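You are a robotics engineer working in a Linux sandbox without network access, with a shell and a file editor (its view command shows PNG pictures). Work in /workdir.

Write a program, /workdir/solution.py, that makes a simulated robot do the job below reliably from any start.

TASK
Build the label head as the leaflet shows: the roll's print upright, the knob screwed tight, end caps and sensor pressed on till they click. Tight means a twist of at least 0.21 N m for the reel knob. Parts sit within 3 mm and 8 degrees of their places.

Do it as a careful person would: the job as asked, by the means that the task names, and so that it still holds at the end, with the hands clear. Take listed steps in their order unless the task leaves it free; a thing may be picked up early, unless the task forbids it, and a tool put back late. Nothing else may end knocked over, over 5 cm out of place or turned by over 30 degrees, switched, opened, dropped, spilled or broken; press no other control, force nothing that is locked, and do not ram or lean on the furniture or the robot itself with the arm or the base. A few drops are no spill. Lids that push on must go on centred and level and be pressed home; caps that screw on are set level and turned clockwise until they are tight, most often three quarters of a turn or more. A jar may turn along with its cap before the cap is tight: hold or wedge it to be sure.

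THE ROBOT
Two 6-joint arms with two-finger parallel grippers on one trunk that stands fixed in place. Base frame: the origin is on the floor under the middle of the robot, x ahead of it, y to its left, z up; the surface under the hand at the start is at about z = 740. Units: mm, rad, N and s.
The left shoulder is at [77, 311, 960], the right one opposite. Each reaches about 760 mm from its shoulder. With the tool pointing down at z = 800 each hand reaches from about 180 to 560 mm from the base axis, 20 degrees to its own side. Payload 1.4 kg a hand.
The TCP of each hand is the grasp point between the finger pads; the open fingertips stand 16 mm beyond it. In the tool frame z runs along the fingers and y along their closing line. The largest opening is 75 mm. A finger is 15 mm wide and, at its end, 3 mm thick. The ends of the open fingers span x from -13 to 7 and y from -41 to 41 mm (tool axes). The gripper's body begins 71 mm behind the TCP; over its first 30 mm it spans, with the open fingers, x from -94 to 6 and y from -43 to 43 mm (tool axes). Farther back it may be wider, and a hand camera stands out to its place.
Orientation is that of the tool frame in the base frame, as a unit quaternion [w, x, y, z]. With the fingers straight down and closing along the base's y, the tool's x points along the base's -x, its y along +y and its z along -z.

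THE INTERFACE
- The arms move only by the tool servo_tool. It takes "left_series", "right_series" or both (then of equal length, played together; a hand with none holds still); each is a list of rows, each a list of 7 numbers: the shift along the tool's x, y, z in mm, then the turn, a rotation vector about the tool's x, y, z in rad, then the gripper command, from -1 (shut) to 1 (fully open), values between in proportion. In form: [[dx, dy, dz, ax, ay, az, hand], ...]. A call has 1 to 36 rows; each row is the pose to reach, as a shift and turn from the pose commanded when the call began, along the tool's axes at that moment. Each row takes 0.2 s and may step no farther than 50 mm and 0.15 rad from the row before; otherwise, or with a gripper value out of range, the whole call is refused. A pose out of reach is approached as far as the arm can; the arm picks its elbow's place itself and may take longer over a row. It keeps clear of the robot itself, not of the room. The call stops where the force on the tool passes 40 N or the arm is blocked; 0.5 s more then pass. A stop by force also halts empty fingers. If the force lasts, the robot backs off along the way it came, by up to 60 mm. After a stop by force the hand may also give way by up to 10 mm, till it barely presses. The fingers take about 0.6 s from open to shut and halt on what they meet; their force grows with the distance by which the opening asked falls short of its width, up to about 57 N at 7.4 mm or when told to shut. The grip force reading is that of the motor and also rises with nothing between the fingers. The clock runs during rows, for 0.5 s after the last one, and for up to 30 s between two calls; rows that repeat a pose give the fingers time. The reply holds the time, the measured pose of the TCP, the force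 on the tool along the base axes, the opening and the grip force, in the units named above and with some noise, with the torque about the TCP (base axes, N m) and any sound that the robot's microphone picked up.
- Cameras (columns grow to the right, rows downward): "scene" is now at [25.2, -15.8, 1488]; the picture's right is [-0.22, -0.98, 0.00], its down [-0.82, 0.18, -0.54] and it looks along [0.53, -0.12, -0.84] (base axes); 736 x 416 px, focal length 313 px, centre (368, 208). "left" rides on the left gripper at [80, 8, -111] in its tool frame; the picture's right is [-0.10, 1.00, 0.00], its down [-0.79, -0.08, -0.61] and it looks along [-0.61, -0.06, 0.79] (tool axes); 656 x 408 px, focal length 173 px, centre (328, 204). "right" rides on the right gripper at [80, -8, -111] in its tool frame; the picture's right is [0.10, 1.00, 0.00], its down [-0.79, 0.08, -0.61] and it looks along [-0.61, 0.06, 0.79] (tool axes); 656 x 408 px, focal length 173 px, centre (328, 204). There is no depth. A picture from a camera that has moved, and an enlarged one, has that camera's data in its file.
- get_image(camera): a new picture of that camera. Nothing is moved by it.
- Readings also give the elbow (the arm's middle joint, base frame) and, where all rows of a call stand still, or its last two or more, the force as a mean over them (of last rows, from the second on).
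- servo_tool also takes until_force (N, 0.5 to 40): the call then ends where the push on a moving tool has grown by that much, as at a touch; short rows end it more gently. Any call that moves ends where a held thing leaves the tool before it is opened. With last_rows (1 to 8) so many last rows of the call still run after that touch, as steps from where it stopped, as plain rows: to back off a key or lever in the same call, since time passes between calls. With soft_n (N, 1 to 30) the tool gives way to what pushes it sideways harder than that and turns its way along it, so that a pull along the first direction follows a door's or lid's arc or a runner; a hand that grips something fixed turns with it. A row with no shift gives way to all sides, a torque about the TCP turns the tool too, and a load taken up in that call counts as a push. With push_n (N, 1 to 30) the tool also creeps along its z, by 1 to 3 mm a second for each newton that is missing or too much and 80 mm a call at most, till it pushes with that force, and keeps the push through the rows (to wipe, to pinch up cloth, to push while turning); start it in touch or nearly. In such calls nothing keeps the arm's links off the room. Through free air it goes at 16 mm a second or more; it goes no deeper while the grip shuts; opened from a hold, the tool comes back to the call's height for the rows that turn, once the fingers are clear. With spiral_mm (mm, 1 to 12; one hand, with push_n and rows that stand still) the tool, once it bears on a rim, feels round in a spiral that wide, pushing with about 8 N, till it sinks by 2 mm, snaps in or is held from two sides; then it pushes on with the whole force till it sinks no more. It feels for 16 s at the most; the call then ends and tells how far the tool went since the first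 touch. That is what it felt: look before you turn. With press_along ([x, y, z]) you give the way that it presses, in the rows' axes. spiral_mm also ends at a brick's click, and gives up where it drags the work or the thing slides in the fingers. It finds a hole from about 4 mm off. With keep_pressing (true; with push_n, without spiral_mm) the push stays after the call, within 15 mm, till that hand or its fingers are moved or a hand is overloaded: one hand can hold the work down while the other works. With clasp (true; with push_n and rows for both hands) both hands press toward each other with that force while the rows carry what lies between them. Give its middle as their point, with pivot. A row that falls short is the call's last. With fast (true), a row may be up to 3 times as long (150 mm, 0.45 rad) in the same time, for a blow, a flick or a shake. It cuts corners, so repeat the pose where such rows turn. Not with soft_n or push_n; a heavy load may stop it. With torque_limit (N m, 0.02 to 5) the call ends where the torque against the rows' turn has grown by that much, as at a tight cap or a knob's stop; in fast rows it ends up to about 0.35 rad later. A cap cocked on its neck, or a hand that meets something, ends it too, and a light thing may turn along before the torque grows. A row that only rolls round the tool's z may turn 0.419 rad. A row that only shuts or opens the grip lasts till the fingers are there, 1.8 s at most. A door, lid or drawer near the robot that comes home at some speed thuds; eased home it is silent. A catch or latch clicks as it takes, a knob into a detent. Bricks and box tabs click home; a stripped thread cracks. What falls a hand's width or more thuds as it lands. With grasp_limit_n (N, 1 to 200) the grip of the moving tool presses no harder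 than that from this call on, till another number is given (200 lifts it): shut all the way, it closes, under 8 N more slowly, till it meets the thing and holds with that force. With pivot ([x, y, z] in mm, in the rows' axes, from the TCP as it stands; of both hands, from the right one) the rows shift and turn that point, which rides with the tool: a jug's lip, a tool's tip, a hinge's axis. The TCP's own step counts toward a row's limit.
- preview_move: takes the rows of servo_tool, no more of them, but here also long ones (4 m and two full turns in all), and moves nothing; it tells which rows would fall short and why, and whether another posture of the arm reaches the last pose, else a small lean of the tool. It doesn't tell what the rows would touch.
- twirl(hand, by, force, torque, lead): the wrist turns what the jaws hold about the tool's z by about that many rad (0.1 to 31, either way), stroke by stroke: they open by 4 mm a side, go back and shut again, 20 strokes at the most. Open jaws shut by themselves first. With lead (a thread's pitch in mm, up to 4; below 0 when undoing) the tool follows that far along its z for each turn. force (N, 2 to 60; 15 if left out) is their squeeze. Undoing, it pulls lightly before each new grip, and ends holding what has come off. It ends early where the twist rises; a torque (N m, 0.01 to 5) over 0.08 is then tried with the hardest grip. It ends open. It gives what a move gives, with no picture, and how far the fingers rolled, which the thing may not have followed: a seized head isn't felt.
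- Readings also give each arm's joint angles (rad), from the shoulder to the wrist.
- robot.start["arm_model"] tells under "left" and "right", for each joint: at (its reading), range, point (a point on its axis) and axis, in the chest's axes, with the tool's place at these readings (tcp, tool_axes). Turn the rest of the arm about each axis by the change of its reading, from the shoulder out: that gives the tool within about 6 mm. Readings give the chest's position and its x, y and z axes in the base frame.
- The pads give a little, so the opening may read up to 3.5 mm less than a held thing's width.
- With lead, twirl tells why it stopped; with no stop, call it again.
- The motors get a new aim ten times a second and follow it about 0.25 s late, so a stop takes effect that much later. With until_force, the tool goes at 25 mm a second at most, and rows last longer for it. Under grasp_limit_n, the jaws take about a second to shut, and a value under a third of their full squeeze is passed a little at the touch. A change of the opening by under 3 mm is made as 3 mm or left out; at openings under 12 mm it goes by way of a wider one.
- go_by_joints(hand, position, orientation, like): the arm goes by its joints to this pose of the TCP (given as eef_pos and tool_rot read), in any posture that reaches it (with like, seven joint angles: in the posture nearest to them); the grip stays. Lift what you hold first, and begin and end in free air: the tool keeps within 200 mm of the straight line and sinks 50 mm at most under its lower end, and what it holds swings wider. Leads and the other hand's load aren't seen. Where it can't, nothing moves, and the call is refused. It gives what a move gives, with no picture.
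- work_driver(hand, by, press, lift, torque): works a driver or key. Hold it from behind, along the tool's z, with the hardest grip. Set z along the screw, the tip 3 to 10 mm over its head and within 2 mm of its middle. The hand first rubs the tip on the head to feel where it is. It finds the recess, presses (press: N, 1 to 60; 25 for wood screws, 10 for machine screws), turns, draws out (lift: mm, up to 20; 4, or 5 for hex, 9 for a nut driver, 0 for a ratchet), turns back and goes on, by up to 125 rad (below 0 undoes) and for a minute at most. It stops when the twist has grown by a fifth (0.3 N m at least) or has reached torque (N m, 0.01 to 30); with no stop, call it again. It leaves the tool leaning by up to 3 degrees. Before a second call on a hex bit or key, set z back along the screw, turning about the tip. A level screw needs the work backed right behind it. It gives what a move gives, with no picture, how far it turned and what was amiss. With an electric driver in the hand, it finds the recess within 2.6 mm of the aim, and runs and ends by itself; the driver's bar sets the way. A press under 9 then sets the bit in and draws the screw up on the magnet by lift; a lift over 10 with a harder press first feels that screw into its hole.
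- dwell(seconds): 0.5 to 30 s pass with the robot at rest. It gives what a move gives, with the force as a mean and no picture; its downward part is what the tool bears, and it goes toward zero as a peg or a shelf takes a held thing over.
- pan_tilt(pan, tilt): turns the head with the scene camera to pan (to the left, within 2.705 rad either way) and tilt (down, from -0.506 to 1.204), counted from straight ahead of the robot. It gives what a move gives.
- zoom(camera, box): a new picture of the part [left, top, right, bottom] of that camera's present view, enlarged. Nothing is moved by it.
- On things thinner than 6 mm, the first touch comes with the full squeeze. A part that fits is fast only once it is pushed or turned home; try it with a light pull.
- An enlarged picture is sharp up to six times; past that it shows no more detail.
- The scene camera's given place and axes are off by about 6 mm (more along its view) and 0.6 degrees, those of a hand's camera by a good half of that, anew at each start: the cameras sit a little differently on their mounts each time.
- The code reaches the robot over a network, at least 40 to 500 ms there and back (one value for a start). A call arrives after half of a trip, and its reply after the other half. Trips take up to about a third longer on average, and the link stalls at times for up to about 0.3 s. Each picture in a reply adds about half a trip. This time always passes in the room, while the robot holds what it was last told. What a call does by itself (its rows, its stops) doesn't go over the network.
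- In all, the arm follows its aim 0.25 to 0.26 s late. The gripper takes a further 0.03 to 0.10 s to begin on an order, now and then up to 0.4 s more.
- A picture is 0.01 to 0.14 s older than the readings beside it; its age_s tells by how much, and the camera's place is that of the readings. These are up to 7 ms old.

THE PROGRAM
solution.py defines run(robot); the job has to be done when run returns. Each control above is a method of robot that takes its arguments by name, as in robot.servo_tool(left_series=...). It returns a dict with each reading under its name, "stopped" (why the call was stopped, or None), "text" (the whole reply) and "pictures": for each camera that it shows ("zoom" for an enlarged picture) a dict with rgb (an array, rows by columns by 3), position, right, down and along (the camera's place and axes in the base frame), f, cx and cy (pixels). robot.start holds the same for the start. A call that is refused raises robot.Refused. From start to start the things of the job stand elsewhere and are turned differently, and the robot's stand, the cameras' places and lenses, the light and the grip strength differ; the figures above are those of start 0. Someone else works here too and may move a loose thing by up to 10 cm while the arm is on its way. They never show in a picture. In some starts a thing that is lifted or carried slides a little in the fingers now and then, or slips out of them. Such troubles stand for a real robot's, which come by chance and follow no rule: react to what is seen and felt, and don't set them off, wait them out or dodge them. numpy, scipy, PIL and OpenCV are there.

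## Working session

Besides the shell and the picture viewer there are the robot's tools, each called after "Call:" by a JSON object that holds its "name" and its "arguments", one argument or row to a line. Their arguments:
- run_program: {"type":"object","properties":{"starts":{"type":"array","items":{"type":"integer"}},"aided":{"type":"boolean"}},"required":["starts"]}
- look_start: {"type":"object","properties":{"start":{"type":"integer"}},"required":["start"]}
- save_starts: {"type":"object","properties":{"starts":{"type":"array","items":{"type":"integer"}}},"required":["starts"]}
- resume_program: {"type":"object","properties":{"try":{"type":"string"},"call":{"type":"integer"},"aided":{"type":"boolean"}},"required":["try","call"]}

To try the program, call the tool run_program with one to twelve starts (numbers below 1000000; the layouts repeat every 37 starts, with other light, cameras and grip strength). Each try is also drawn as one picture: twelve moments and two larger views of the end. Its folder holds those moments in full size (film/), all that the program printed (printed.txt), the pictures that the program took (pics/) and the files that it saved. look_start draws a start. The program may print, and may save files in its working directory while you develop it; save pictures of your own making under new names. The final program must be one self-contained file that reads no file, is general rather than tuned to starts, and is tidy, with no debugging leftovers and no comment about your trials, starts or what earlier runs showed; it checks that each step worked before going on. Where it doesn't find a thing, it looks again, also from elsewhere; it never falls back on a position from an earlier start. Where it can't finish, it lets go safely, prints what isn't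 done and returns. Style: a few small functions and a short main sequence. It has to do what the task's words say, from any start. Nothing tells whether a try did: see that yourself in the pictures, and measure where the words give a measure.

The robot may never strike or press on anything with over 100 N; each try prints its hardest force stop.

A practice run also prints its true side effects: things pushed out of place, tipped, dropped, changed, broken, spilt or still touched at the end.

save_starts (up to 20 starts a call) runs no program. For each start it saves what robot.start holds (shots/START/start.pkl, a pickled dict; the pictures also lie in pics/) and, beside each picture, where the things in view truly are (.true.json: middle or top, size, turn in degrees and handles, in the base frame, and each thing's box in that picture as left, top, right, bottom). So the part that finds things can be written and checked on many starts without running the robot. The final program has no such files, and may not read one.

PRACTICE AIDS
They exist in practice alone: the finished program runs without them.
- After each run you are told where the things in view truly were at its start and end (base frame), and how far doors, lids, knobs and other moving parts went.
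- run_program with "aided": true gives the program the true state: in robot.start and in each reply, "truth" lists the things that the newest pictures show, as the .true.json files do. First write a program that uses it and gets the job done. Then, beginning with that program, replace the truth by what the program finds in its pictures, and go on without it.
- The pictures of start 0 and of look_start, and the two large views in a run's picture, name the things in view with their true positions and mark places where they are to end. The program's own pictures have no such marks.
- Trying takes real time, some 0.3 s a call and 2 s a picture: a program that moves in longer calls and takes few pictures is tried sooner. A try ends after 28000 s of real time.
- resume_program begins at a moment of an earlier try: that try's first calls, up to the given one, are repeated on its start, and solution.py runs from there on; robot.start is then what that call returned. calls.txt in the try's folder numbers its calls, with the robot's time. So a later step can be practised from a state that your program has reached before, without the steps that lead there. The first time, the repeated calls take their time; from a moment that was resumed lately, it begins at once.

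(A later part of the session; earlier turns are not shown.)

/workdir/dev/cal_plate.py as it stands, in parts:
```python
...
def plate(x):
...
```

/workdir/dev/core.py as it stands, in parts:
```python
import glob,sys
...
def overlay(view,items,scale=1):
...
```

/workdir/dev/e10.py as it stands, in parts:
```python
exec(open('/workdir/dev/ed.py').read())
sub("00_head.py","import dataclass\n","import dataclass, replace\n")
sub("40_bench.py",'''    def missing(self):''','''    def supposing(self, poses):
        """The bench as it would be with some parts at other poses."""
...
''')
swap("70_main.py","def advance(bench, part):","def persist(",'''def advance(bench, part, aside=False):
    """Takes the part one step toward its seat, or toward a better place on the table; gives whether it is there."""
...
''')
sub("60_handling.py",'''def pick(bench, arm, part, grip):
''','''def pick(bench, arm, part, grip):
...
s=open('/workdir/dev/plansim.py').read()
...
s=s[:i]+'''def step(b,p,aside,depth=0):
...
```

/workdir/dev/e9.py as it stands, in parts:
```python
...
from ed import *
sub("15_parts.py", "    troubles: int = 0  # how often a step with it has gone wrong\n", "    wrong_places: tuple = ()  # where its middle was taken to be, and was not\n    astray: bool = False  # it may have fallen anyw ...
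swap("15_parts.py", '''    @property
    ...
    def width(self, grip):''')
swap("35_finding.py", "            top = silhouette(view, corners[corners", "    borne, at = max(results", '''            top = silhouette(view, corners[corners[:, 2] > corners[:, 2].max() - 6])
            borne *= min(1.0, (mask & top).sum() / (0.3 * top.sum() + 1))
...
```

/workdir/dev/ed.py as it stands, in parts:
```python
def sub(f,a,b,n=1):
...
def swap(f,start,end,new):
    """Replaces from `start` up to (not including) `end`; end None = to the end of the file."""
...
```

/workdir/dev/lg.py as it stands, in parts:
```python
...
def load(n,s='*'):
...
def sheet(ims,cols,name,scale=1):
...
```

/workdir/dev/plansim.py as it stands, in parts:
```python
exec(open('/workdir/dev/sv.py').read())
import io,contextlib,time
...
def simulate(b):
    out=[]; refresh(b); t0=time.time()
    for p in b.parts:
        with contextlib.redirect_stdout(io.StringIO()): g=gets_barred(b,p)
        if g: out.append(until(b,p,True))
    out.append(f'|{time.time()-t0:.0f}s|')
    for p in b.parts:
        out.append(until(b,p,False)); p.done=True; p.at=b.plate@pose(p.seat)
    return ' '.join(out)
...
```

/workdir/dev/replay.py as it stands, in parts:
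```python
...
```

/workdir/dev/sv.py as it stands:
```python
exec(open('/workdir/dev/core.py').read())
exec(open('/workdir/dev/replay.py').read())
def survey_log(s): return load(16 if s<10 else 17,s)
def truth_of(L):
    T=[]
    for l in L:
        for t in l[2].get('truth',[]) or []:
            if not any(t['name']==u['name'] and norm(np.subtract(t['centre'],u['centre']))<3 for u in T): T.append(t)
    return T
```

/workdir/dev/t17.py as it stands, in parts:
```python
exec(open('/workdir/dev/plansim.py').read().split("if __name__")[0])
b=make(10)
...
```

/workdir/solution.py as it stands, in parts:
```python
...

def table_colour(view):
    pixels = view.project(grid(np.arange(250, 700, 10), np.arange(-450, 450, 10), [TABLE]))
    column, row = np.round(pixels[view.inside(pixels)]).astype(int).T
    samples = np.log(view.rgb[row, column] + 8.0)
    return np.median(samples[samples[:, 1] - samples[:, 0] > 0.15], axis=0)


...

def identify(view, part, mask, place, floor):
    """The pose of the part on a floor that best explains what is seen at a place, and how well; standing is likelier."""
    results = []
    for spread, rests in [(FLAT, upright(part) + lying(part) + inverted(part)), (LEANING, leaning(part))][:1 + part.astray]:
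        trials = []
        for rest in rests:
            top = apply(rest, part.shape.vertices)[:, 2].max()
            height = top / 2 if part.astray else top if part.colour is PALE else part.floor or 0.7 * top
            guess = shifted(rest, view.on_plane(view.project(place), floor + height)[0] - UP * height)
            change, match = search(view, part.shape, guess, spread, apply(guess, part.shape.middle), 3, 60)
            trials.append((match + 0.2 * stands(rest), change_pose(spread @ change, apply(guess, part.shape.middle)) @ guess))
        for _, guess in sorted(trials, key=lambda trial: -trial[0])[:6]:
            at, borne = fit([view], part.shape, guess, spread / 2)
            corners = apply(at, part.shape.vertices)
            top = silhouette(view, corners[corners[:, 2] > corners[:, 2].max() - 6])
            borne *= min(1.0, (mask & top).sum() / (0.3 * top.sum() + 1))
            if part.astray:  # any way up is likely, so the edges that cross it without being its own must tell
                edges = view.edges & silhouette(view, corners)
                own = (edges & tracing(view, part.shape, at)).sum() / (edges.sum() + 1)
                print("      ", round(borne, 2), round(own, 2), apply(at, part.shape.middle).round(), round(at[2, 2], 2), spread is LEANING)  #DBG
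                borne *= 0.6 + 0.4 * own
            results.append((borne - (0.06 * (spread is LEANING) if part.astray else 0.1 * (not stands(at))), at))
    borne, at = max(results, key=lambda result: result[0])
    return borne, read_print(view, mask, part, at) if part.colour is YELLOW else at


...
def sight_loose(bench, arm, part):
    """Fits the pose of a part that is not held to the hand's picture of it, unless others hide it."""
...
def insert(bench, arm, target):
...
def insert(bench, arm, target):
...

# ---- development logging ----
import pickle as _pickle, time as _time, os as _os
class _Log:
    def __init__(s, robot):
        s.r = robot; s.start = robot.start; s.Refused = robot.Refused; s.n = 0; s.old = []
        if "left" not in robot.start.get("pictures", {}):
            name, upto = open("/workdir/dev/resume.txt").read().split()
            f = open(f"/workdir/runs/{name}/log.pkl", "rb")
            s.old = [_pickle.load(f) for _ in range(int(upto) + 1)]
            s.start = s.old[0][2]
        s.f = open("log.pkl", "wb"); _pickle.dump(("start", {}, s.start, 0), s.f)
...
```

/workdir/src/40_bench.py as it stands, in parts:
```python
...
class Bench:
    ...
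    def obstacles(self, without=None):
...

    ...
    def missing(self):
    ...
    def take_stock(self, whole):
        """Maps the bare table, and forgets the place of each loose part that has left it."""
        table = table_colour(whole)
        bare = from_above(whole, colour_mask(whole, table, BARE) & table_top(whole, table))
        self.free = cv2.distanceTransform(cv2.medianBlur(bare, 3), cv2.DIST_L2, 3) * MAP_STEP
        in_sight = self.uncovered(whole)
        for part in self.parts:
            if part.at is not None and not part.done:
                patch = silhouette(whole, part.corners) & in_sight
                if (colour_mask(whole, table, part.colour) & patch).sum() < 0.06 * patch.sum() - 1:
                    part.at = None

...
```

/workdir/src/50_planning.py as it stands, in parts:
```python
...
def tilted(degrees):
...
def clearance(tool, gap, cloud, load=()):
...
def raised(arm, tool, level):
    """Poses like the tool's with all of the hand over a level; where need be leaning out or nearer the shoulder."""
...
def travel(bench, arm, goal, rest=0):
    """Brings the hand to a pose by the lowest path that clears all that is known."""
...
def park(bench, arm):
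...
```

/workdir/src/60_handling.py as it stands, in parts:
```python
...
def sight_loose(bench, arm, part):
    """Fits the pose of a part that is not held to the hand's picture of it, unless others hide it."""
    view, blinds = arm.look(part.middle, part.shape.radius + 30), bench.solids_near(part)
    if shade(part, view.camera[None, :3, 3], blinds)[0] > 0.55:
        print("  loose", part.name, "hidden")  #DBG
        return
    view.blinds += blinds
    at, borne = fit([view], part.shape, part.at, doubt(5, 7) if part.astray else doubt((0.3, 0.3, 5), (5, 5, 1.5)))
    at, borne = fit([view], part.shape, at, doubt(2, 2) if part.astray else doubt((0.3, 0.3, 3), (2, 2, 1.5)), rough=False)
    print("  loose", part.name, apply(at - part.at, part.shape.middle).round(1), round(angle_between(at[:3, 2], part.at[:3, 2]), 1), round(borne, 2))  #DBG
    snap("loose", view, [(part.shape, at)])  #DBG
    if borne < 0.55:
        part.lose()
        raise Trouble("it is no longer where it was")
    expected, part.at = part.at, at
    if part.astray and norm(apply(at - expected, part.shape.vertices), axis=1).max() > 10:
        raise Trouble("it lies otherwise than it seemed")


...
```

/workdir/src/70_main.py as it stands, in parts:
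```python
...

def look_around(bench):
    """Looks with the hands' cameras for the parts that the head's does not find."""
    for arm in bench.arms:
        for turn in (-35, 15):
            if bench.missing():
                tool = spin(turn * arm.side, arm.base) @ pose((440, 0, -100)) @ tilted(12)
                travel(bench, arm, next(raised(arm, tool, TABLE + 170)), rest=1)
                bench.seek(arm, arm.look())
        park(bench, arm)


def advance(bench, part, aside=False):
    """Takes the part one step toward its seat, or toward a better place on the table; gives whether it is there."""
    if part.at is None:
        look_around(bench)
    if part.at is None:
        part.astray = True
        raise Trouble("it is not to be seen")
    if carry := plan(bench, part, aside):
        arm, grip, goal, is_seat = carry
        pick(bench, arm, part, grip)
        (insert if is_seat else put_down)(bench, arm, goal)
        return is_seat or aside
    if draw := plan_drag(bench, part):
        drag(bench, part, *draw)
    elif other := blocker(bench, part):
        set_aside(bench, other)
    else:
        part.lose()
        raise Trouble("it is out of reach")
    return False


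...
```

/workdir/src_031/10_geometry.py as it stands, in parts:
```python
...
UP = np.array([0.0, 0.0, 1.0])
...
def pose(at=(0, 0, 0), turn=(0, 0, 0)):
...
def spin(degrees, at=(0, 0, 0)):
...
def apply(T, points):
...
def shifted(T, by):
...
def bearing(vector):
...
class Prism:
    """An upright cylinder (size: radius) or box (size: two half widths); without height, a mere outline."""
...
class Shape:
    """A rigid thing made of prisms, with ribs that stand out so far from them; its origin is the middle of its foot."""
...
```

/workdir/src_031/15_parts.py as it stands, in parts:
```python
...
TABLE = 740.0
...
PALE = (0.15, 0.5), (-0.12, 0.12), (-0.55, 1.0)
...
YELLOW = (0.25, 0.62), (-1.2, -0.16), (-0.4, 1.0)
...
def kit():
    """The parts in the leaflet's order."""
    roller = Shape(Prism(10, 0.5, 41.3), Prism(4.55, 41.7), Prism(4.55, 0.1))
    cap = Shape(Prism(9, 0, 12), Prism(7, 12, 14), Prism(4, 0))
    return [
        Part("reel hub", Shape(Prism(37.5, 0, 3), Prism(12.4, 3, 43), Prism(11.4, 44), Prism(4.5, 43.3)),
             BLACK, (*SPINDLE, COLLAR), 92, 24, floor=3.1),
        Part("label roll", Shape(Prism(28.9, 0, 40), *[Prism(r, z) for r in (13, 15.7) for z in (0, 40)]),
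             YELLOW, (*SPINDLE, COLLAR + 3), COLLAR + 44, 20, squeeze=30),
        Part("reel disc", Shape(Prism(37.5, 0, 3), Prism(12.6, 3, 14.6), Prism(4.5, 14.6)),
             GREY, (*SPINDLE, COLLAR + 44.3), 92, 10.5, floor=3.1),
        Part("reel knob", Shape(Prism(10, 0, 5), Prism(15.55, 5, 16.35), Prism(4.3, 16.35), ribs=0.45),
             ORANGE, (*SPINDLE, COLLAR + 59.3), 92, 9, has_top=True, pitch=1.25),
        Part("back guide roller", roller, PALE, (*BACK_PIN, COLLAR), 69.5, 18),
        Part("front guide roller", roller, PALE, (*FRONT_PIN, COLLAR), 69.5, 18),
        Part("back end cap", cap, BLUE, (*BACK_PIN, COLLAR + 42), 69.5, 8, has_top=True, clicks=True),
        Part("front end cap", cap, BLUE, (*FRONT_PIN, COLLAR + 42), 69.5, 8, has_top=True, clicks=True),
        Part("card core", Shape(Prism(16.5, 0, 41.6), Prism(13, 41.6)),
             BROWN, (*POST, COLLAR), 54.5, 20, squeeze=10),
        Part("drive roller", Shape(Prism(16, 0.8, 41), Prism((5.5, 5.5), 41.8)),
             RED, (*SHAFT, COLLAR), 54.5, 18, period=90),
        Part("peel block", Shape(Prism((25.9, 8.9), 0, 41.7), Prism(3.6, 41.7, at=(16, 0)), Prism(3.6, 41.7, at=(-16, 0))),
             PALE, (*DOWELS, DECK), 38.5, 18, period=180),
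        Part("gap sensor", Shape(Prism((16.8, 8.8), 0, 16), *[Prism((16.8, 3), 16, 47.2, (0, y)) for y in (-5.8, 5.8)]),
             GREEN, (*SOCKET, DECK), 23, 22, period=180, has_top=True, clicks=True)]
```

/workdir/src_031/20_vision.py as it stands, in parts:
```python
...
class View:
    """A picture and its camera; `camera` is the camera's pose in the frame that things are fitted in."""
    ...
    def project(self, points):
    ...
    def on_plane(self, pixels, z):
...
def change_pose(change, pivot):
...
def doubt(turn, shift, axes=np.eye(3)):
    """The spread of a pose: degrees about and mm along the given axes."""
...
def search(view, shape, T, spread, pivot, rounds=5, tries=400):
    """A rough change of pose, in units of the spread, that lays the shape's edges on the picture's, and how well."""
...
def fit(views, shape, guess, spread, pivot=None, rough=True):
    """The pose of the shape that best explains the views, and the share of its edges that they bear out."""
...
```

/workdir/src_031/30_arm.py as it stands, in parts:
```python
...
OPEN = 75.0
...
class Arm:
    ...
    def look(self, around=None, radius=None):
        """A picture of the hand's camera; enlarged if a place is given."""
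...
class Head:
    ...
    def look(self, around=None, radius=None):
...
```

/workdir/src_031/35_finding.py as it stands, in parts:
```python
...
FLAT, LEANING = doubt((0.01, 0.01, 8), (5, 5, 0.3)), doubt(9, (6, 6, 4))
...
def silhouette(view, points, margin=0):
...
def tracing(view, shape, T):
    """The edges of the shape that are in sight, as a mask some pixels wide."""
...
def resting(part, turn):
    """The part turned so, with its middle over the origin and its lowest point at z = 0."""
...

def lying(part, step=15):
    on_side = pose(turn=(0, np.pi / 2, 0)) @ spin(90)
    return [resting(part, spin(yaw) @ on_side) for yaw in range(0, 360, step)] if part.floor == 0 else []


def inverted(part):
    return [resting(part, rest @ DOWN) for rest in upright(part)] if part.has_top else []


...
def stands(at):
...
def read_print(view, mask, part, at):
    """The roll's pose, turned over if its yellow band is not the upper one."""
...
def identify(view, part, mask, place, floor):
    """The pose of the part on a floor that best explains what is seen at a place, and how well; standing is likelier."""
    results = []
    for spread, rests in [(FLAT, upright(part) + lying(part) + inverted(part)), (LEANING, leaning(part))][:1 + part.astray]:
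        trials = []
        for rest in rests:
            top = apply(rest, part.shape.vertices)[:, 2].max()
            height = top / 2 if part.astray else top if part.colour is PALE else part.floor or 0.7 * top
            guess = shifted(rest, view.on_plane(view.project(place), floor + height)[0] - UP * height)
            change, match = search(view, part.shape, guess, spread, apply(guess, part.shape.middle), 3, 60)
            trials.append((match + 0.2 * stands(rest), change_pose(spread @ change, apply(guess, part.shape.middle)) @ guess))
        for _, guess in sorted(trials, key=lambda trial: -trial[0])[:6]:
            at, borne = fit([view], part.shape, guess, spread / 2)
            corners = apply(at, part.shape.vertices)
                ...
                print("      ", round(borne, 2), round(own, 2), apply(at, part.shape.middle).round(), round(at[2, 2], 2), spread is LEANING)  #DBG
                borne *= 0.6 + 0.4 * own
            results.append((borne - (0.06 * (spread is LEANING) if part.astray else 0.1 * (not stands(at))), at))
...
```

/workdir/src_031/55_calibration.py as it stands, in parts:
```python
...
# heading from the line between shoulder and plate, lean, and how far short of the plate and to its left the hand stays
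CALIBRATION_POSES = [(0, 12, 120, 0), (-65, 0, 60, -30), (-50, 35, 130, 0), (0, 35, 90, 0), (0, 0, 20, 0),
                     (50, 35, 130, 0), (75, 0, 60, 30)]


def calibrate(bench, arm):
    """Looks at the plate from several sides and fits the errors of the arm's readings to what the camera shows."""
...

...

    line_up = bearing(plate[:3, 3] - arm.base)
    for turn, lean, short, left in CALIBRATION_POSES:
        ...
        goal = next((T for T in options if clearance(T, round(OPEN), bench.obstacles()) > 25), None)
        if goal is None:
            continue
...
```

```bash
cd /workdir && mkdir -p dev/cases && cat > dev/cases.py <<'E'
"""cases.py RUN START [LASTCALL]: replays a log through the run's own program and keeps what identify() and sight_loose() saw of fallen parts."""
import sys,pickle,io,contextlib,numpy as np
sys.path.insert(0,'/workdir/dev')
run_,start_=int(sys.argv[1]),sys.argv[2]; last=int(sys.argv[3]) if len(sys.argv)>3 else 10**9
d=f'/workdir/runs/{run_:03d}_start{start_}'
src=open(d+'/solution.py').read().split('# ---- development logging')[0]
G={'__name__':'x'}; import types; m=types.ModuleType('x'); sys.modules['x']=m; G=m.__dict__; exec(src,G); G['snap']=lambda *a,**k:None; G['_calls']=[0]
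f=open(d+'/log.pkl','rb')
class End(BaseException): pass
class R:
    class Refused(Exception): pass
    def __init__(s): s.start=pickle.load(f)[2]; s.n=0; s.whole=None
    def __getattr__(s,name):
        def call(**kw):
            try: l=pickle.load(f)
            except Exception: raise End
            s.n+=1; assert l[0]==name,(s.n,l[0],name)
            if s.n>last: raise End
            return l[2]
        return call
r=R(); out=[]; B=[]
pack=lambda v:(v.rgb,v.f,v.centre,v.camera.copy(),list(v.blinds))
_seek=G['Bench'].seek
def seek(self,eye,whole): B[:]=[self,G['table_colour'](whole)]; return _seek(self,eye,whole)
G['Bench'].seek=seek
_id=G['identify']
def identify(view,part,mask,place,floor):
    res=_id(view,part,mask,place,floor)
    if part.astray:
        b=B[0]; out.append(dict(call=r.n,part=b.parts.index(part),view=pack(view),mask=mask,place=place,floor=floor,res=res,table=B[1],plate=b.plate,leaflet=b.leaflet,state=[(p.at,p.done) for p in b.parts]))
    return res
G['identify']=identify
try:
    with contextlib.redirect_stdout(io.StringIO()): G['run'](r)
except (End,AssertionError) as e: print('end',r.n,repr(e))
pickle.dump(out,open(f'/workdir/dev/cases/{run_}_{start_}.pkl','wb')); print(len(out))
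E
(timeout 570 python dev/cases.py 33 42 275 & timeout 570 python dev/cases.py 33 46; wait)
```

```text
end 276 End()
16
31
```

```bash
cd /workdir && cat > dev/t18.py <<'E'
"""t18.py FILE[:i,j] ...: runs identify on kept cases."""
exec(open('/workdir/dev/sv.py').read())
import time,io,contextlib
def mk(v):
    rgb,f,c,cam,bl=v
    w=View(dict(rgb=rgb,f=f,cx=c[0]+.5,cy=c[1]+.5,position=cam[:3,3],right=cam[:3,0],down=cam[:3,1],along=cam[:3,2])); w.blinds=list(bl); return w
ims=[]; OLD='old' in sys.argv; V='v' in sys.argv; out='b' if 'b' in sys.argv else 'a'
for a in [a for a in sys.argv[1:] if '_' in a]:
    f,*sel=a.split(':'); C=pickle.load(open(f'/workdir/dev/cases/{f}.pkl','rb'))
    for i in (map(int,sel[0].split(',')) if sel else range(len(C))):
        c=C[i]; part=kit()[c['part']]; part.astray=True; v=mk(c['view']); t0=time.time(); buf=io.StringIO()
        with contextlib.redirect_stdout(buf): borne,at=c['res'] if OLD else identify(v,part,c['mask'],c['place'],c['floor'])
        if V: print(buf.getvalue(),end='')
        m=apply(at,part.shape.middle); print(f,i,part.name,round(borne,2),m.round(),at[2,:3].round(2),f'{time.time()-t0:.0f}s')
        im=overlay(v,[(part.shape,at)]); p=np.clip(v.project(m).astype(int),(130,110),v.size-(130,110)); im=im[p[1]-110:p[1]+110,p[0]-130:p[0]+130].copy()
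        cv2.putText(im,f'{i} {part.name.split()[-1]} {borne:.2f}',(3,14),0,.5,(255,255,0),2); ims.append(im)
sheet(ims,7,out)
E
python dev/t18.py old 33_42 33_46 > /dev/null
```

```text
(no output)
```

View /workdir/pics/a.png

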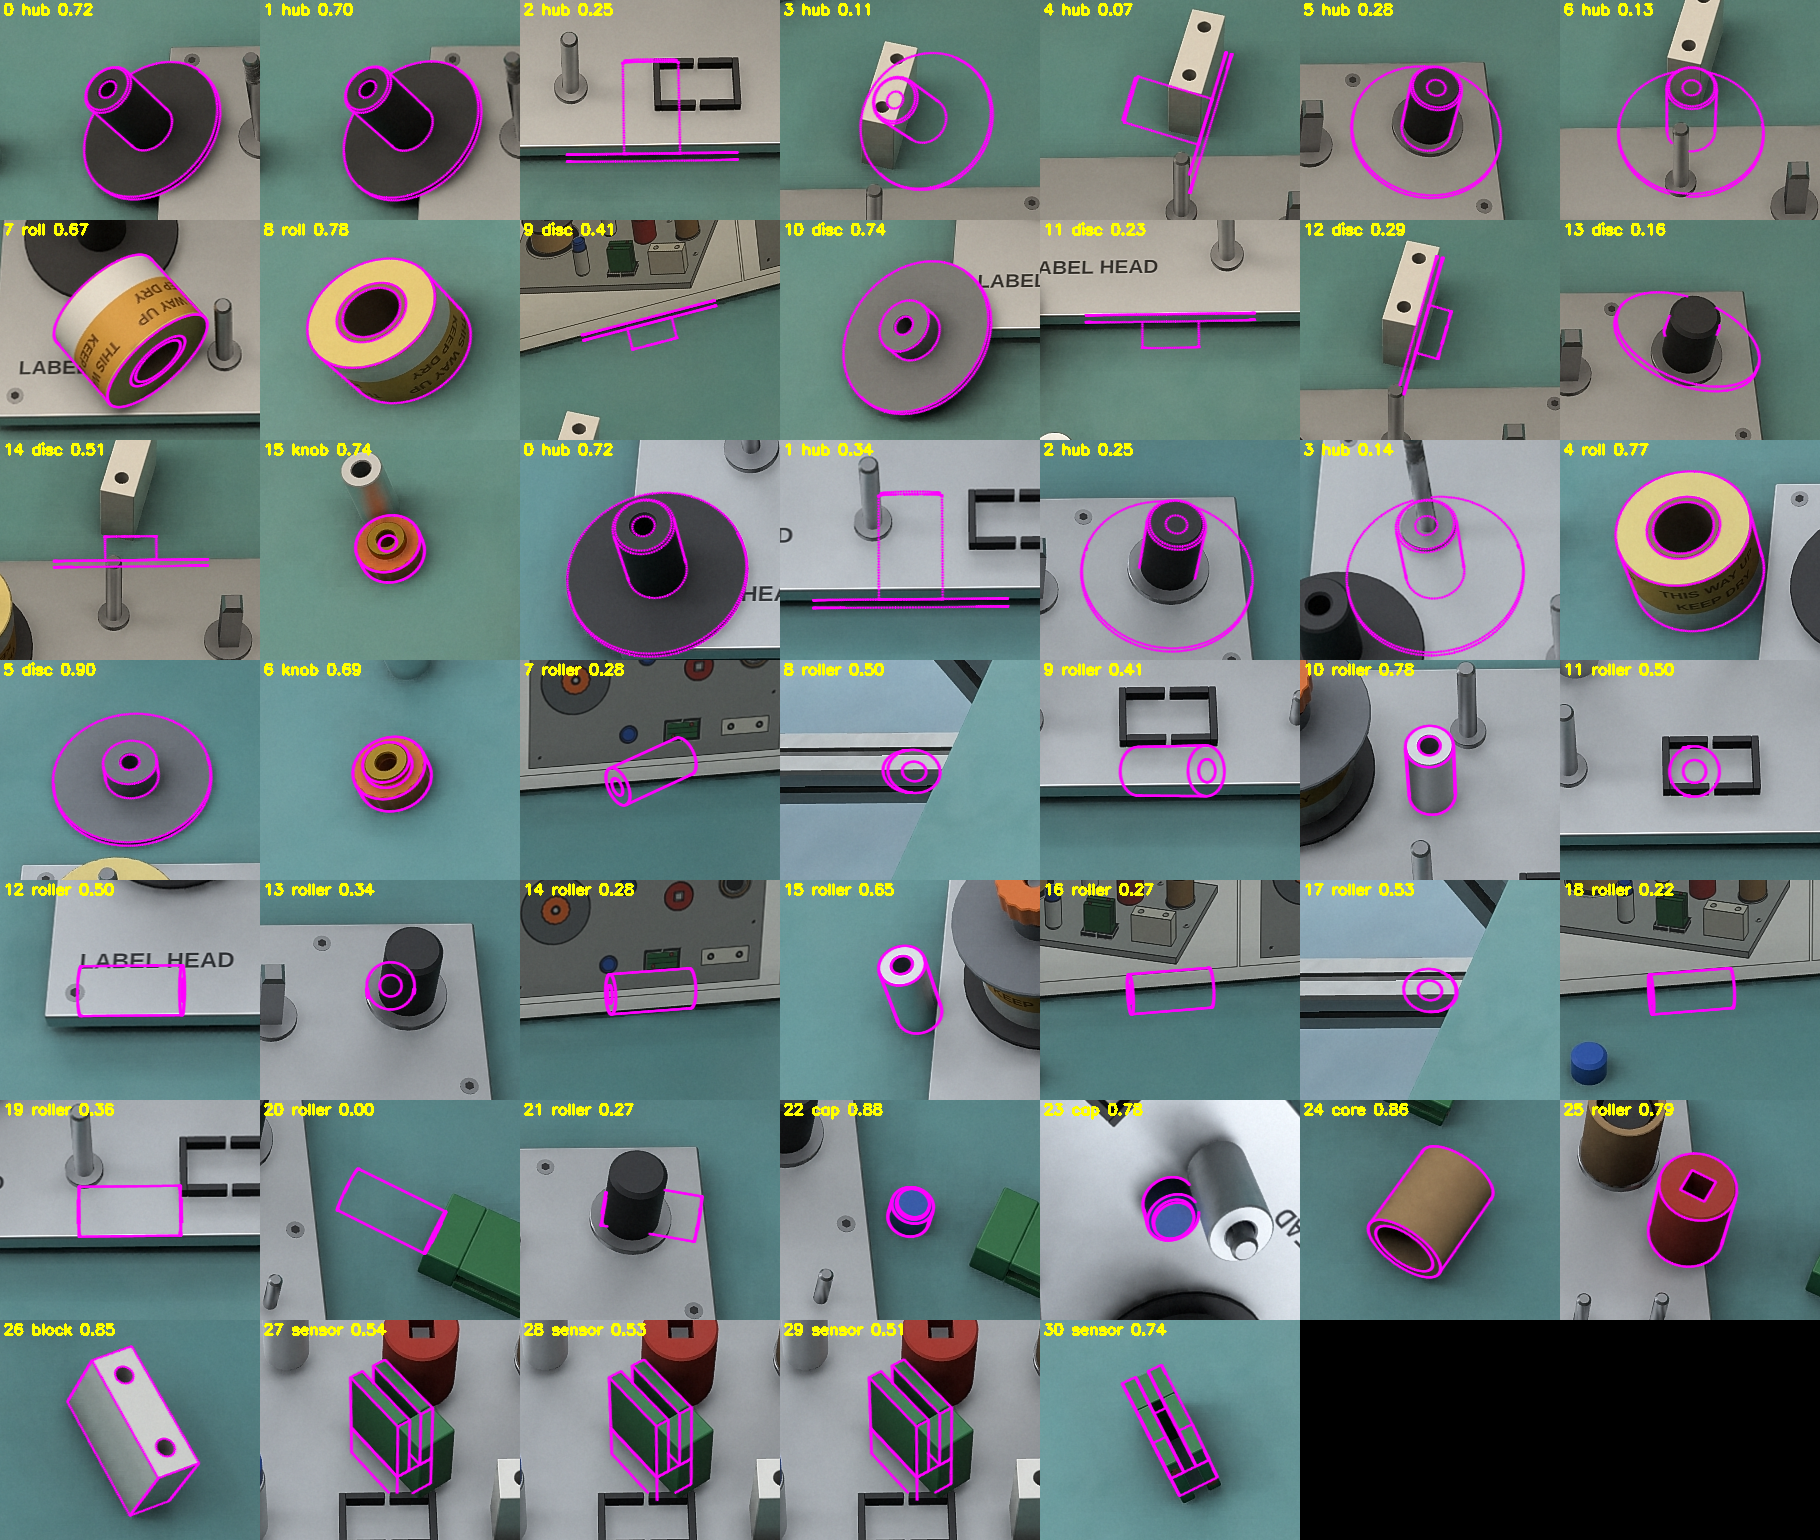

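```bash
cd /workdir && cat > dev/e11.py <<'E'
exec(open('/workdir/dev/ed.py').read())
swap("35_finding.py","def lying(part","def inverted(",'''def lying(part, step=15):
    sides = [pose(turn=(0, np.pi / 2, 0)) @ spin(turn) for turn in ((90, 0) if part.period == 180 else (90,))]
    return [resting(part, spin(yaw) @ side) for side in sides for yaw in range(0, 360, step)] if part.floor == 0 else []


''')
sub("15_parts.py","Shape(Prism(10, 0, 5), Prism(15.55, 5, 16.35), Prism(4.3, 16.35), ribs=0.45)","Shape(Prism(10, 0, 5), Prism(15.55, 5, 16.35), Prism(4.3, 16.35), Prism(4.3, 0), ribs=0.45)")
sub("35_finding.py","borne *= 0.6 + 0.4 * own","borne *= 0.45 + 0.55 * own")
E
python dev/e11.py; cat > dev/t19.py <<'E'
exec(open('/workdir/dev/sv.py').read())
L=load(33,42)
ims=[]
for k in (260,265,267):
    p=L[k][2]['pictures']['zoom']; im=p['rgb']; h,w=im.shape[:2]; ims.append(im[:, w//2-200:w//2+200])
sheet(ims,3,'a',1.3)
E
python dev/t19.py; python dev/t18.py v b 33_42:15 33_46:6,27,30,26
```

```text
       0.9 0.56 [405. 211. 748.] 1.0 False
       0.79 0.93 [407. 212. 748.] -1.0 False
       0.58 0.67 [406. 212. 755.] 0.0 False
       0.57 0.65 [407. 211. 755.] 0.0 False
       0.55 0.64 [405. 213. 755.] 0.0 False
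       0.2 0.66 [420. 222. 755.] 0.0 False
       0.92 0.56 [406. 212. 745.] 1.0 True
       0.92 0.56 [406. 212. 745.] 1.0 True
       0.71 0.41 [405. 211. 749.] 0.91 True
       0.9 0.56 [404. 211. 749.] 1.0 True
       0.86 0.56 [403. 210. 751.] 1.0 True
       0.88 0.56 [404. 210. 750.] 1.0 True
33_42 15 reel knob 0.76 [407. 212. 748.] [-0. -0. -1.] 1s
       0.82 0.55 [435. 267. 748.] 1.0 False
       0.74 0.92 [438. 268. 748.] -1.0 False
       0.4 0.55 [433. 265. 756.] -0.0 False
       0.55 0.53 [436. 265. 756.] 0.0 False
       0.39 0.55 [434. 265. 755.] -0.0 False
       0.55 0.6 [435. 269. 755.] -0.0 False
       0.82 0.53 [433. 265. 751.] 1.0 True
       0.83 0.54 [433. 265. 751.] 1.0 True
       0.85 0.53 [434. 266. 749.] 1.0 True
       0.87 0.52 [435. 267. 747.] 1.0 True
       0.83 0.54 [434. 266. 750.] 1.0 True
       0.87 0.53 [435. 266. 748.] 1.0 True
33_46 6 reel knob 0.7 [438. 268. 748.] [ 0. -0. -1.] 1s
       0.44 0.73 [416. -34. 779.] 1.0 False
       0.61 0.92 [428. -31. 773.] 0.0 False
       0.47 0.68 [414. -29. 780.] 1.0 False
       0.29 0.48 [412. -35. 779.] 1.0 False
       0.39 0.61 [410. -36. 780.] 1.0 False
       0.39 0.51 [431. -27. 780.] 1.0 False
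       0.62 0.81 [415. -27. 789.] 0.96 True
       0.47 0.65 [415. -29. 779.] 0.9 True
       0.63 0.79 [418. -27. 785.] 0.98 True
       0.45 0.77 [410. -28. 788.] 0.94 True
       0.63 0.81 [420. -27. 783.] 0.98 True
       0.65 0.81 [423. -27. 776.] 0.97 True
33_46 27 gap sensor 0.59 [428. -31. 773.] [-1. -0.  0.] 5s
       0.8 0.8 [435. 243. 763.] 1.0 False
       0.81 0.81 [435. 243. 763.] 1.0 False
       0.94 0.84 [437. 244. 757.] 0.0 False
       0.79 0.62 [441. 247. 763.] -1.0 False
       0.85 0.63 [434. 243. 764.] -1.0 False
       0.94 0.84 [437. 245. 756.] 0.0 False
       0.81 0.75 [436. 244. 759.] 0.94 True
       0.81 0.77 [430. 241. 767.] 0.99 True
       0.79 0.76 [432. 241. 767.] 0.95 True
       0.87 0.67 [436. 244. 758.] -0.95 True
       0.96 0.5 [442. 247. 770.] -0.82 True
       0.68 0.75 [439. 246. 766.] 1.0 True
33_46 30 gap sensor 0.86 [437. 245. 756.] [-1. -0.  0.] 5s
       0.93 0.78 [ 322. -241.  761.] 1.0 False
       0.93 0.78 [ 322. -241.  761.] 1.0 False
       0.93 0.78 [ 323. -241.  760.] 1.0 False
       0.93 0.78 [ 322. -241.  761.] 1.0 False
       0.6 0.53 [ 314. -239.  766.] 0.0 False
       0.6 0.53 [ 314. -239.  766.] -0.0 False
       0.92 0.78 [ 322. -241.  762.] 1.0 True
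       0.92 0.78 [ 323. -241.  760.] 1.0 True
       0.93 0.78 [ 323. -242.  758.] 1.0 True
       0.91 0.85 [ 327. -245.  752.] 1.0 True
       0.93 0.78 [ 322. -241.  762.] 1.0 True
       0.93 0.79 [ 322. -241.  762.] 1.0 True
33_46 26 peel block 0.82 [ 323. -241.  760.] [-0. -0.  1.] 3s
```

View /workdir/pics/a.png

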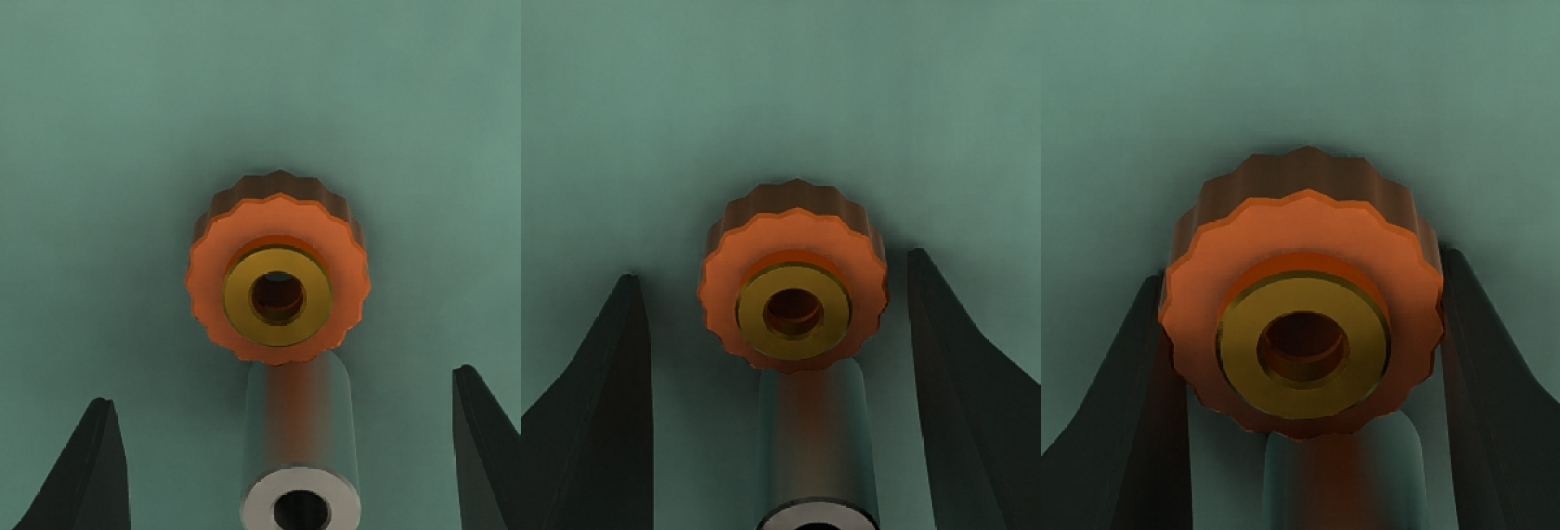

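View /workdir/pics/b.png

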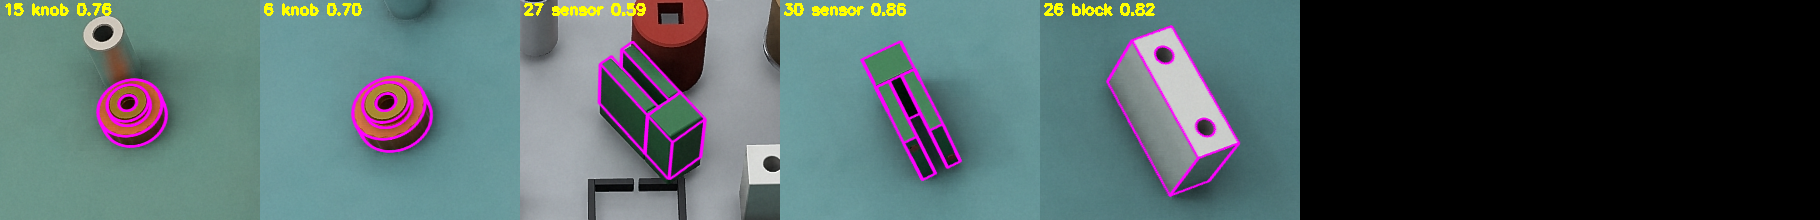

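```bash
cd /workdir && grep -l "survey_log" dev/*.py; for f in $(grep -l "survey_log" dev/t*.py); do echo "--- $f"; head -c 1500 $f; done
```

```text
dev/sv.py
dev/t5.py
dev/t6.py
dev/t7.py
--- dev/t5.py
exec(open('/workdir/dev/sv.py').read())
ims=[]
for s in range(6):
    L=survey_log(s); P=[p for i,k,p in pics(L) if i>0]; T=truth_of(load(15,s)[:60])
    b=Bench(Fake(L[0][2],P)); b.find_plate(); w=b.scene()
    tp=[t for t in T if t['name']=='label head plate'][0]; lf=[t for t in T if 'head leaflet' in t['name']][0]
    w.camera=truepose(tp)@inv(b.plate)@w.camera
    best=[]
    for length in (276,282,288,297):
        S=Shape(Prism((0.3,210),0,length)); g=spin(lf['yaw']+90,(*lf['centre'][:2],740))@pose((-96,0,0),(0,0.4,0))
        at,bo=fit([w],S,g,doubt((0.01,4,1),(10,5,1)),g[:3,3]); at,bo=fit([w],S,at,doubt((0.01,4,1),(10,5,1)),g[:3,3],rough=False)
        rel=inv(spin(lf['yaw']+90,(*lf['centre'][:2],740)))@at
        best.append(f"{bo:.2f} {rel[:3,3].round()} {np.degrees(rotvec(rel)[1]):.1f} {apply(rel,UP*length)[2]:.0f}")
    print(s,lf['centre'][:2],lf['yaw'],' | '.join(best[1:]))
--- dev/t6.py
exec(open('/workdir/dev/t7.py').read().split("if __name__")[0])
ims=[]
for s in range(20):
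    L=survey_log(s); T=truth_of(L); r=Served(L); b=Bench(r)
    with contextlib.redirect_stdout(io.StringIO()): w=b.find_plate()
    tp=[t for t in T if t['name']=='label head plate'][0]; C=truepose(tp)@inv(b.plate); tab=table_colour(w)
    o=''
    for t in T:
        if t['name']=='guide roller':
            at=inv(C)@truepose(t); px=w.project(apply(at,UP*41)); c,rw=np.round(px).astype(int)
            col=np.log(cv2.GaussianBlur(w.rgb,(0,0),0.6)+8.0)-tab
            sil=silhouette(w,apply(at,b.parts[4].shape.vertices))>0
            v=col[sil]; k=np.argsort(-v[:,1])[:6]; top=v[k].mean(0); side=np.median(v,0)
            o+=f" top {top[0]-top[1]:.2f} {top[2]-top[1]:.2f} {top[1]:.2f} side {side[0]-side[1]:.2f} {side[2]-side[1]:.2f} {side[1]:.2f} nW {colour_mask(w,tab,WHITE)[sil].sum()} nP {colour_mask(w,tab,PALE)[sil].sum()} /{sil.sum()} |"
            ims.append(cv2.resize(w.rgb[rw-14:rw+16,c-15:c+15],None,fx=5,fy=5,interpolation=cv2.INTER_NEAREST))
    print(s,o)
sheet(ims,10,'a')
--- dev/t7.py
# offline survey on the logged pictures: zooms are served from the nearest logged zoom, else cut from the whole picture
exec(open('/workdir/dev/sv.py').read())
import io,contextlib,time
NAMES={'reel hub':'reel hub','label roll':'narrow label roll','back guide roller':'guide roller','front guide roller':'guide roller','back end cap':'end cap','front end cap':'end cap'}
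class Served(Fake):
    def __init__(s,L):
        super().__init__(L[0][2],[]); s.whole=[l[2]['pictures']['scene'] for l in L if l[0]=='get_image'][-1]
        s.zooms=[(np.array(l[1]['box']),l[2]['pictures']['zoom']) for l in L if l[0]=='zoom']; s.fake=0
    def get_image(s,camera): return {'pictures':{camera:s.whole}}
    def zoom(s,camera,box):
        d,k=min((abs(b-box).max(),k) for k,(b,p) in enumerate(s.zooms))
        if d<12: return {'pictures':{'zoom':s.zooms[k][1]}}
        s.fake+=1; w=s.whole; z=w['rgb'].shape[1]/(box[2]-box[0]); p=dict(w)
        p['rgb']=cv2.resize(w['rgb'][box[1]:box[3],box[0]:box[2]],None,fx=z,fy=z,interpolation=cv2.INTER_CUBIC); p['f']=w['f']*z; p['cx']=(w['cx']-box[0])*z; p['cy']=(w['cy']-box[1])*z
        return {'pictures':{'zoom':p}}
if __name__=='__main__':
  for s in (map(int,sys.argv[1:]) if sys.argv[1:] else range(20)):
    L=survey_log(s); T=truth_of(L); r=Served(L); b=Bench(r); buf=io.StringIO(); t0=time.time()
    with contextlib.redirect_stdout(buf):
        w=b.find_plate(); b.take_stock(w); b.seek(b.head,w)
    if len(sys.argv)==2: print(buf.getvalue())
    tp=[t
```

```bash
cd /workdir && cat > dev/e12.py <<'E'
exec(open('/workdir/dev/ed.py').read())
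sub("15_parts.py","Shape(Prism(10, 0, 5), Prism(15.55","Shape(Prism(9, 0, 5), Prism(15.55")
sub("35_finding.py","for turn in ((90, 0) if part.period == 180 else (90,))]","for turn in ((90, 0) if part.astray and part.period == 180 else (90,))]")
swap("35_finding.py","def identify(",None,'''def likeness(view, part, mask, at, borne):
    """How well the part at a pose explains a view, which shows its colour in a mask and bears out a share of its edges."""
    corners = apply(at, part.shape.vertices)
    top = silhouette(view, corners[corners[:, 2] > corners[:, 2].max() - 6])
    borne *= min(1.0, (mask & top).sum() / (0.3 * top.sum() + 1))
    if not part.astray:
        return borne - 0.1 * (not stands(at))
    edges = view.edges & silhouette(view, corners)  # any way up is likely, so edges that are not its own must tell
    own = (edges & tracing(view, part.shape, at)).sum() / (edges.sum() + 1)
    print("      ", round(borne, 2), round(own, 2), apply(at, part.shape.middle).round(), at[2, :3].round(2))  #DBG
    return borne * (0.45 + 0.55 * own)


def identify(view, part, mask, place, floor):
    """The pose of the part on a floor that best explains what is seen at a place, and how well."""
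    results = []
    for family in (upright, lying, inverted, leaning)[:3 + part.astray]:
        spread, trials = LEANING if family is leaning else FLAT, []
        for rest in family(part):
            top = apply(rest, part.shape.vertices)[:, 2].max()
            height = top / 2 if part.astray else top if part.colour is PALE else part.floor or 0.7 * top
            guess = shifted(rest, view.on_plane(view.project(place), floor + height)[0] - UP * height)
            middle = apply(guess, part.shape.middle)
            change, match = search(view, part.shape, guess, spread, middle, 3, 60)
            trials.append((match, change_pose(spread @ change, middle) @ guess))
        for _, guess in sorted(trials, key=lambda trial: -trial[0])[:5]:
            at, borne = fit([view], part.shape, guess, spread / 2)
            results.append((likeness(view, part, mask, at, borne) - 0.06 * (family is leaning), at))
    borne, at = max(results, key=lambda result: result[0])
    return borne, read_print(view, mask, part, at) if part.colour is YELLOW else at


''')
sub("40_bench.py","if part.at is not None and not part.done:\n                patch","if part.at is not None and not (part.done or part.started):\n                patch")
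sub("60_handling.py","doubt(5, 7) if part.astray","doubt(5, (7, 7, 3)) if part.astray")
sub("55_calibration.py",'''def calibrate(bench, arm):''','''def viewpoint(bench, arm, turn, lean, short, left, level=860):
    """A free pose from which the hand's camera looks at the plate, if there is one."""
    line_up = bearing(bench.plate[:3, 3] - arm.base)
    tool = spin(line_up + turn, bench.plate[:3, 3]) @ pose((-short, left, 0)) @ tilted(lean)
    options = (T for pull in range(0, 300, 30) for T in raised(arm, shifted(tool, apply(spin(line_up), (-pull, 0, 0))), level))
    return next((T for T in options if clearance(T, round(OPEN), bench.obstacles()) > 25), None)


def calibrate(bench, arm):''')
swap("55_calibration.py",'''    line_up = bearing(plate[:3, 3] - arm.base)''',"        if goal is None:",'''    for way in VIEWPOINTS:
        goal = viewpoint(bench, arm, *way, 860 if sightings else 890)
''')
sub("55_calibration.py",'''CALIBRATION_POSES = [(0, 12, 120, 0), (-65, 0, 60, -30), (-50, 35, 130, 0), (0, 35, 90, 0), (0, 0, 20, 0),
                     (50, 35, 130, 0), (75, 0, 60, 30)]''','''VIEWPOINTS = [(0, 12, 120, 0), (-65, 0, 60, -30), (-50, 35, 130, 0), (0, 35, 90, 0), (0, 0, 20, 0), (50, 35, 130, 0),
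              (75, 0, 60, 30)]''')
swap("70_main.py","def look_around(bench):","def advance(",'''def look_around(bench):
    """Looks with the hands' cameras for the parts that the head's does not find."""
    for arm in sorted(bench.arms, key=lambda arm: norm(arm.base - bench.plate[:3, 3])):
        tools = [spin(turn * arm.side, arm.base) @ pose((440, 0, -100)) @ tilted(12) for turn in (-35, 15)]
        goals = [next(raised(arm, tool, TABLE + 170), None) for tool in tools]
        if any(part.astray for part in bench.missing()):
            goals = [viewpoint(bench, arm, turn, 0, -20, 0, 880) for turn in (0, -65, 65)] + goals
        for goal in goals:
            if bench.missing() and goal is not None:
                travel(bench, arm, goal, rest=1)
                bench.seek(arm, arm.look())
        park(bench, arm)


''')
E
python dev/e12.py && sed -i 's/    if part.astray:$/    if True:/; s/out.append(dict(call=r.n,/out.append(dict(call=r.n,astray=part.astray,/' dev/cases.py && sed -i "s/part.astray=True; v=mk/part.astray=c.get('astray',True); v=mk/; s/at\[2,:3\].round(2),f/at[2,:3].round(2),'old',round(c['res'][0],2),round(norm(m-apply(c['res'][1],part.shape.middle)),1),round(c['res'][1][2,2],1),f/" dev/t18.py && python dev/t18.py 33_42 33_46 | awk '{print}' | cut -c1-110
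```

```text
33_42 0 reel hub 0.66 [437. 139. 778.] [-0.33  0.19  0.93] old 0.72 0.0 0.9 1s
33_42 1 reel hub 0.5 [426. 135. 796.] [-0.33  0.19  0.92] old 0.7 18.7 0.9 1s
33_42 2 reel hub 0.45 [341. -35. 797.] [-0.9   0.2   0.39] old 0.25 14.7 0.4 1s
33_42 3 reel hub 0.2 [508. -26. 780.] [-0.92  0.18 -0.35] old 0.11 23.3 0.9 1s
33_42 4 reel hub 0.12 [510.   7. 764.] [-0.24  0.1  -0.97] old 0.07 6.8 0.1 1s
33_42 5 reel hub 0.26 [ 438. -126.  791.] [-0.97  0.1  -0.21] old 0.28 19.2 1.0 1s
33_42 6 reel hub 0.27 [483.   2. 801.] [-0.83 -0.19  0.53] old 0.13 25.4 1.0 1s
33_42 7 label roll 0.61 [369.  58. 785.] [-0.  1.  0.] old 0.67 0.0 0.0 1s
33_42 8 label roll 0.71 [388. 450. 760.] [0. 0. 1.] old 0.78 0.0 1.0 1s
33_42 9 reel disc 0.4 [630. -54. 770.] [-0.69 -0.39 -0.61] old 0.41 0.0 -0.6 1s
33_42 10 reel disc 0.68 [336. 140. 763.] [-0.29 -0.13  0.95] old 0.74 5.8 1.0 1s
33_42 11 reel disc 0.21 [319.  40. 789.] [-0.92  0.05 -0.39] old 0.23 0.0 -0.4 1s
33_42 12 reel disc 0.27 [508. -19. 781.] [-0.95 -0.28 -0.13] old 0.29 0.0 -0.1 1s
33_42 13 reel disc 0.21 [ 430. -119.  795.] [-0.93  0.04  0.37] old 0.16 36.4 0.9 1s
33_42 14 reel disc 0.49 [472. -10. 793.] [-0.83 -0.18  0.53] old 0.51 0.0 0.5 1s
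33_42 15 reel knob 0.91 [408. 212. 748.] [-0. -0. -1.] old 0.74 3.1 1.0 1s
33_46 0 reel hub 0.4 [387. 129. 780.] [-0.12 -0.05  0.99] old 0.72 8.8 1.0 1s
33_46 1 reel hub 0.38 [357.   7. 798.] [-0.91  0.12  0.41] old 0.34 10.2 0.4 1s
33_46 2 reel hub 0.22 [ 456. -110.  782.] [-0.98  0.   -0.18] old 0.25 16.4 1.0 1s
33_46 3 reel hub 0.14 [425.  95. 795.] [-0.46  0.11  0.88] old 0.14 18.2 1.0 1s
33_46 4 label roll 0.69 [468. 178. 760.] [ 0. -0.  1.] old 0.77 0.0 1.0 1s
33_46 5 reel disc 0.87 [564.  99. 747.] [ 0. -0.  1.] old 0.9 0.0 1.0 1s
33_46 6 reel knob 0.87 [438. 268. 748.] [ 0. -0. -1.] old 0.69 0.3 -1.0 2s
33_46 7 back guide roller 0.28 [ 685. -171.  758.] [-0.62 -0.32 -0.72] old 0.28 32.7 0.0 1s
33_46 8 back guide roller 0.47 [593. 643. 765.] [-0.77  0.14 -0.63] old 0.5 0.0 -0.6 1s
33_46 9 back guide roller 0.4 [360. -28. 769.] [-0.44  0.13  0.89] old 0.41 3.0 0.7 1s
33_46 10 back guide roller 0.74 [442.  33. 777.] [0. 0. 1.] old 0.78 0.0 1.0 1s
33_46 11 back guide roller 0.46 [379. -16. 775.] [-0.14 -0.42 -0.9 ] old 0.5 0.0 -0.9 1s
33_46 12 back guide roller 0.49 [365. 108. 766.] [-0.  1.  0.] old 0.5 0.0 0.0 1s
33_46 13 back guide roller 0.28 [ 472. -109.  766.] [0. 1. 0.] old 0.34 25.5 0.9 1s
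33_46 14 front guide roller 0.25 [ 706. -210.  750.] [ 0.  1. -0.] old 0.28 0.0 -0.0 1s
33_46 15 front guide roller 0.57 [445. 157. 755.] [ 0.04 -0.05  1.  ] old 0.65 4.2 1.0 1s
33_46 16 front guide roller 0.24 [679. -90. 750.] [ 0.  1. -0.] old 0.27 0.0 -0.0 1s
33_46 17 front guide roller 0.5 [596. 641. 766.] [-0.74  0.09 -0.66] old 0.53 0.0 -0.7 1s
33_46 18 front guide roller 0.19 [675. -64. 750.] [-0.  1. -0.] old 0.22 0.0 -0.0 1s
33_46 19 front guide roller 0.41 [362.  39. 774.] [-0.37  0.18 -0.91] old 0.36 25.4 0.0 1s
33_46 20 front guide roller 0.28 [ 420. -123.  780.] [-0.43  0.24 -0.87] old 0.0 44.6 0.0 1s
33_46 21 front guide roller 0.21 [ 469. -108.  766.] [-0.  1.  0.] old 0.27 0.0 0.0 1s
33_46 22 back end cap 0.87 [ 437. -155.  747.] [-0. -0.  1.] old 0.88 0.0 1.0 2s
33_46 23 front end cap 0.76 [407.  34. 763.] [-0.  0.  1.] old 0.78 0.0 1.0 2s
33_46 24 card core 0.82 [ 344. -206.  757.] [-0.  1.  0.] old 0.86 0.0 0.0 1s
33_46 25 drive roller 0.72 [ 431. -127.  777.] [-0. -0.  1.] old 0.79 0.0 1.0 2s
33_46 26 peel block 0.82 [ 323. -241.  760.] [-0. -0.  1.] old 0.85 0.0 1.0 3s
33_46 27 gap sensor 0.88 [426. -31. 773.] [-0.99  0.09 -0.13] old 0.54 6.1 1.0 6s
33_46 28 gap sensor 0.9 [427. -31. 771.] [-0.99  0.09 -0.12] old 0.53 12.2 1.0 6s
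33_46 29 gap sensor 0.88 [427. -31. 771.] [-0.99  0.09 -0.12] old 0.51 11.8 1.0 6s
33_46 30 gap sensor 0.86 [437. 245. 756.] [-1. -0.  0.] old 0.74 7.2 1.0 6s
```

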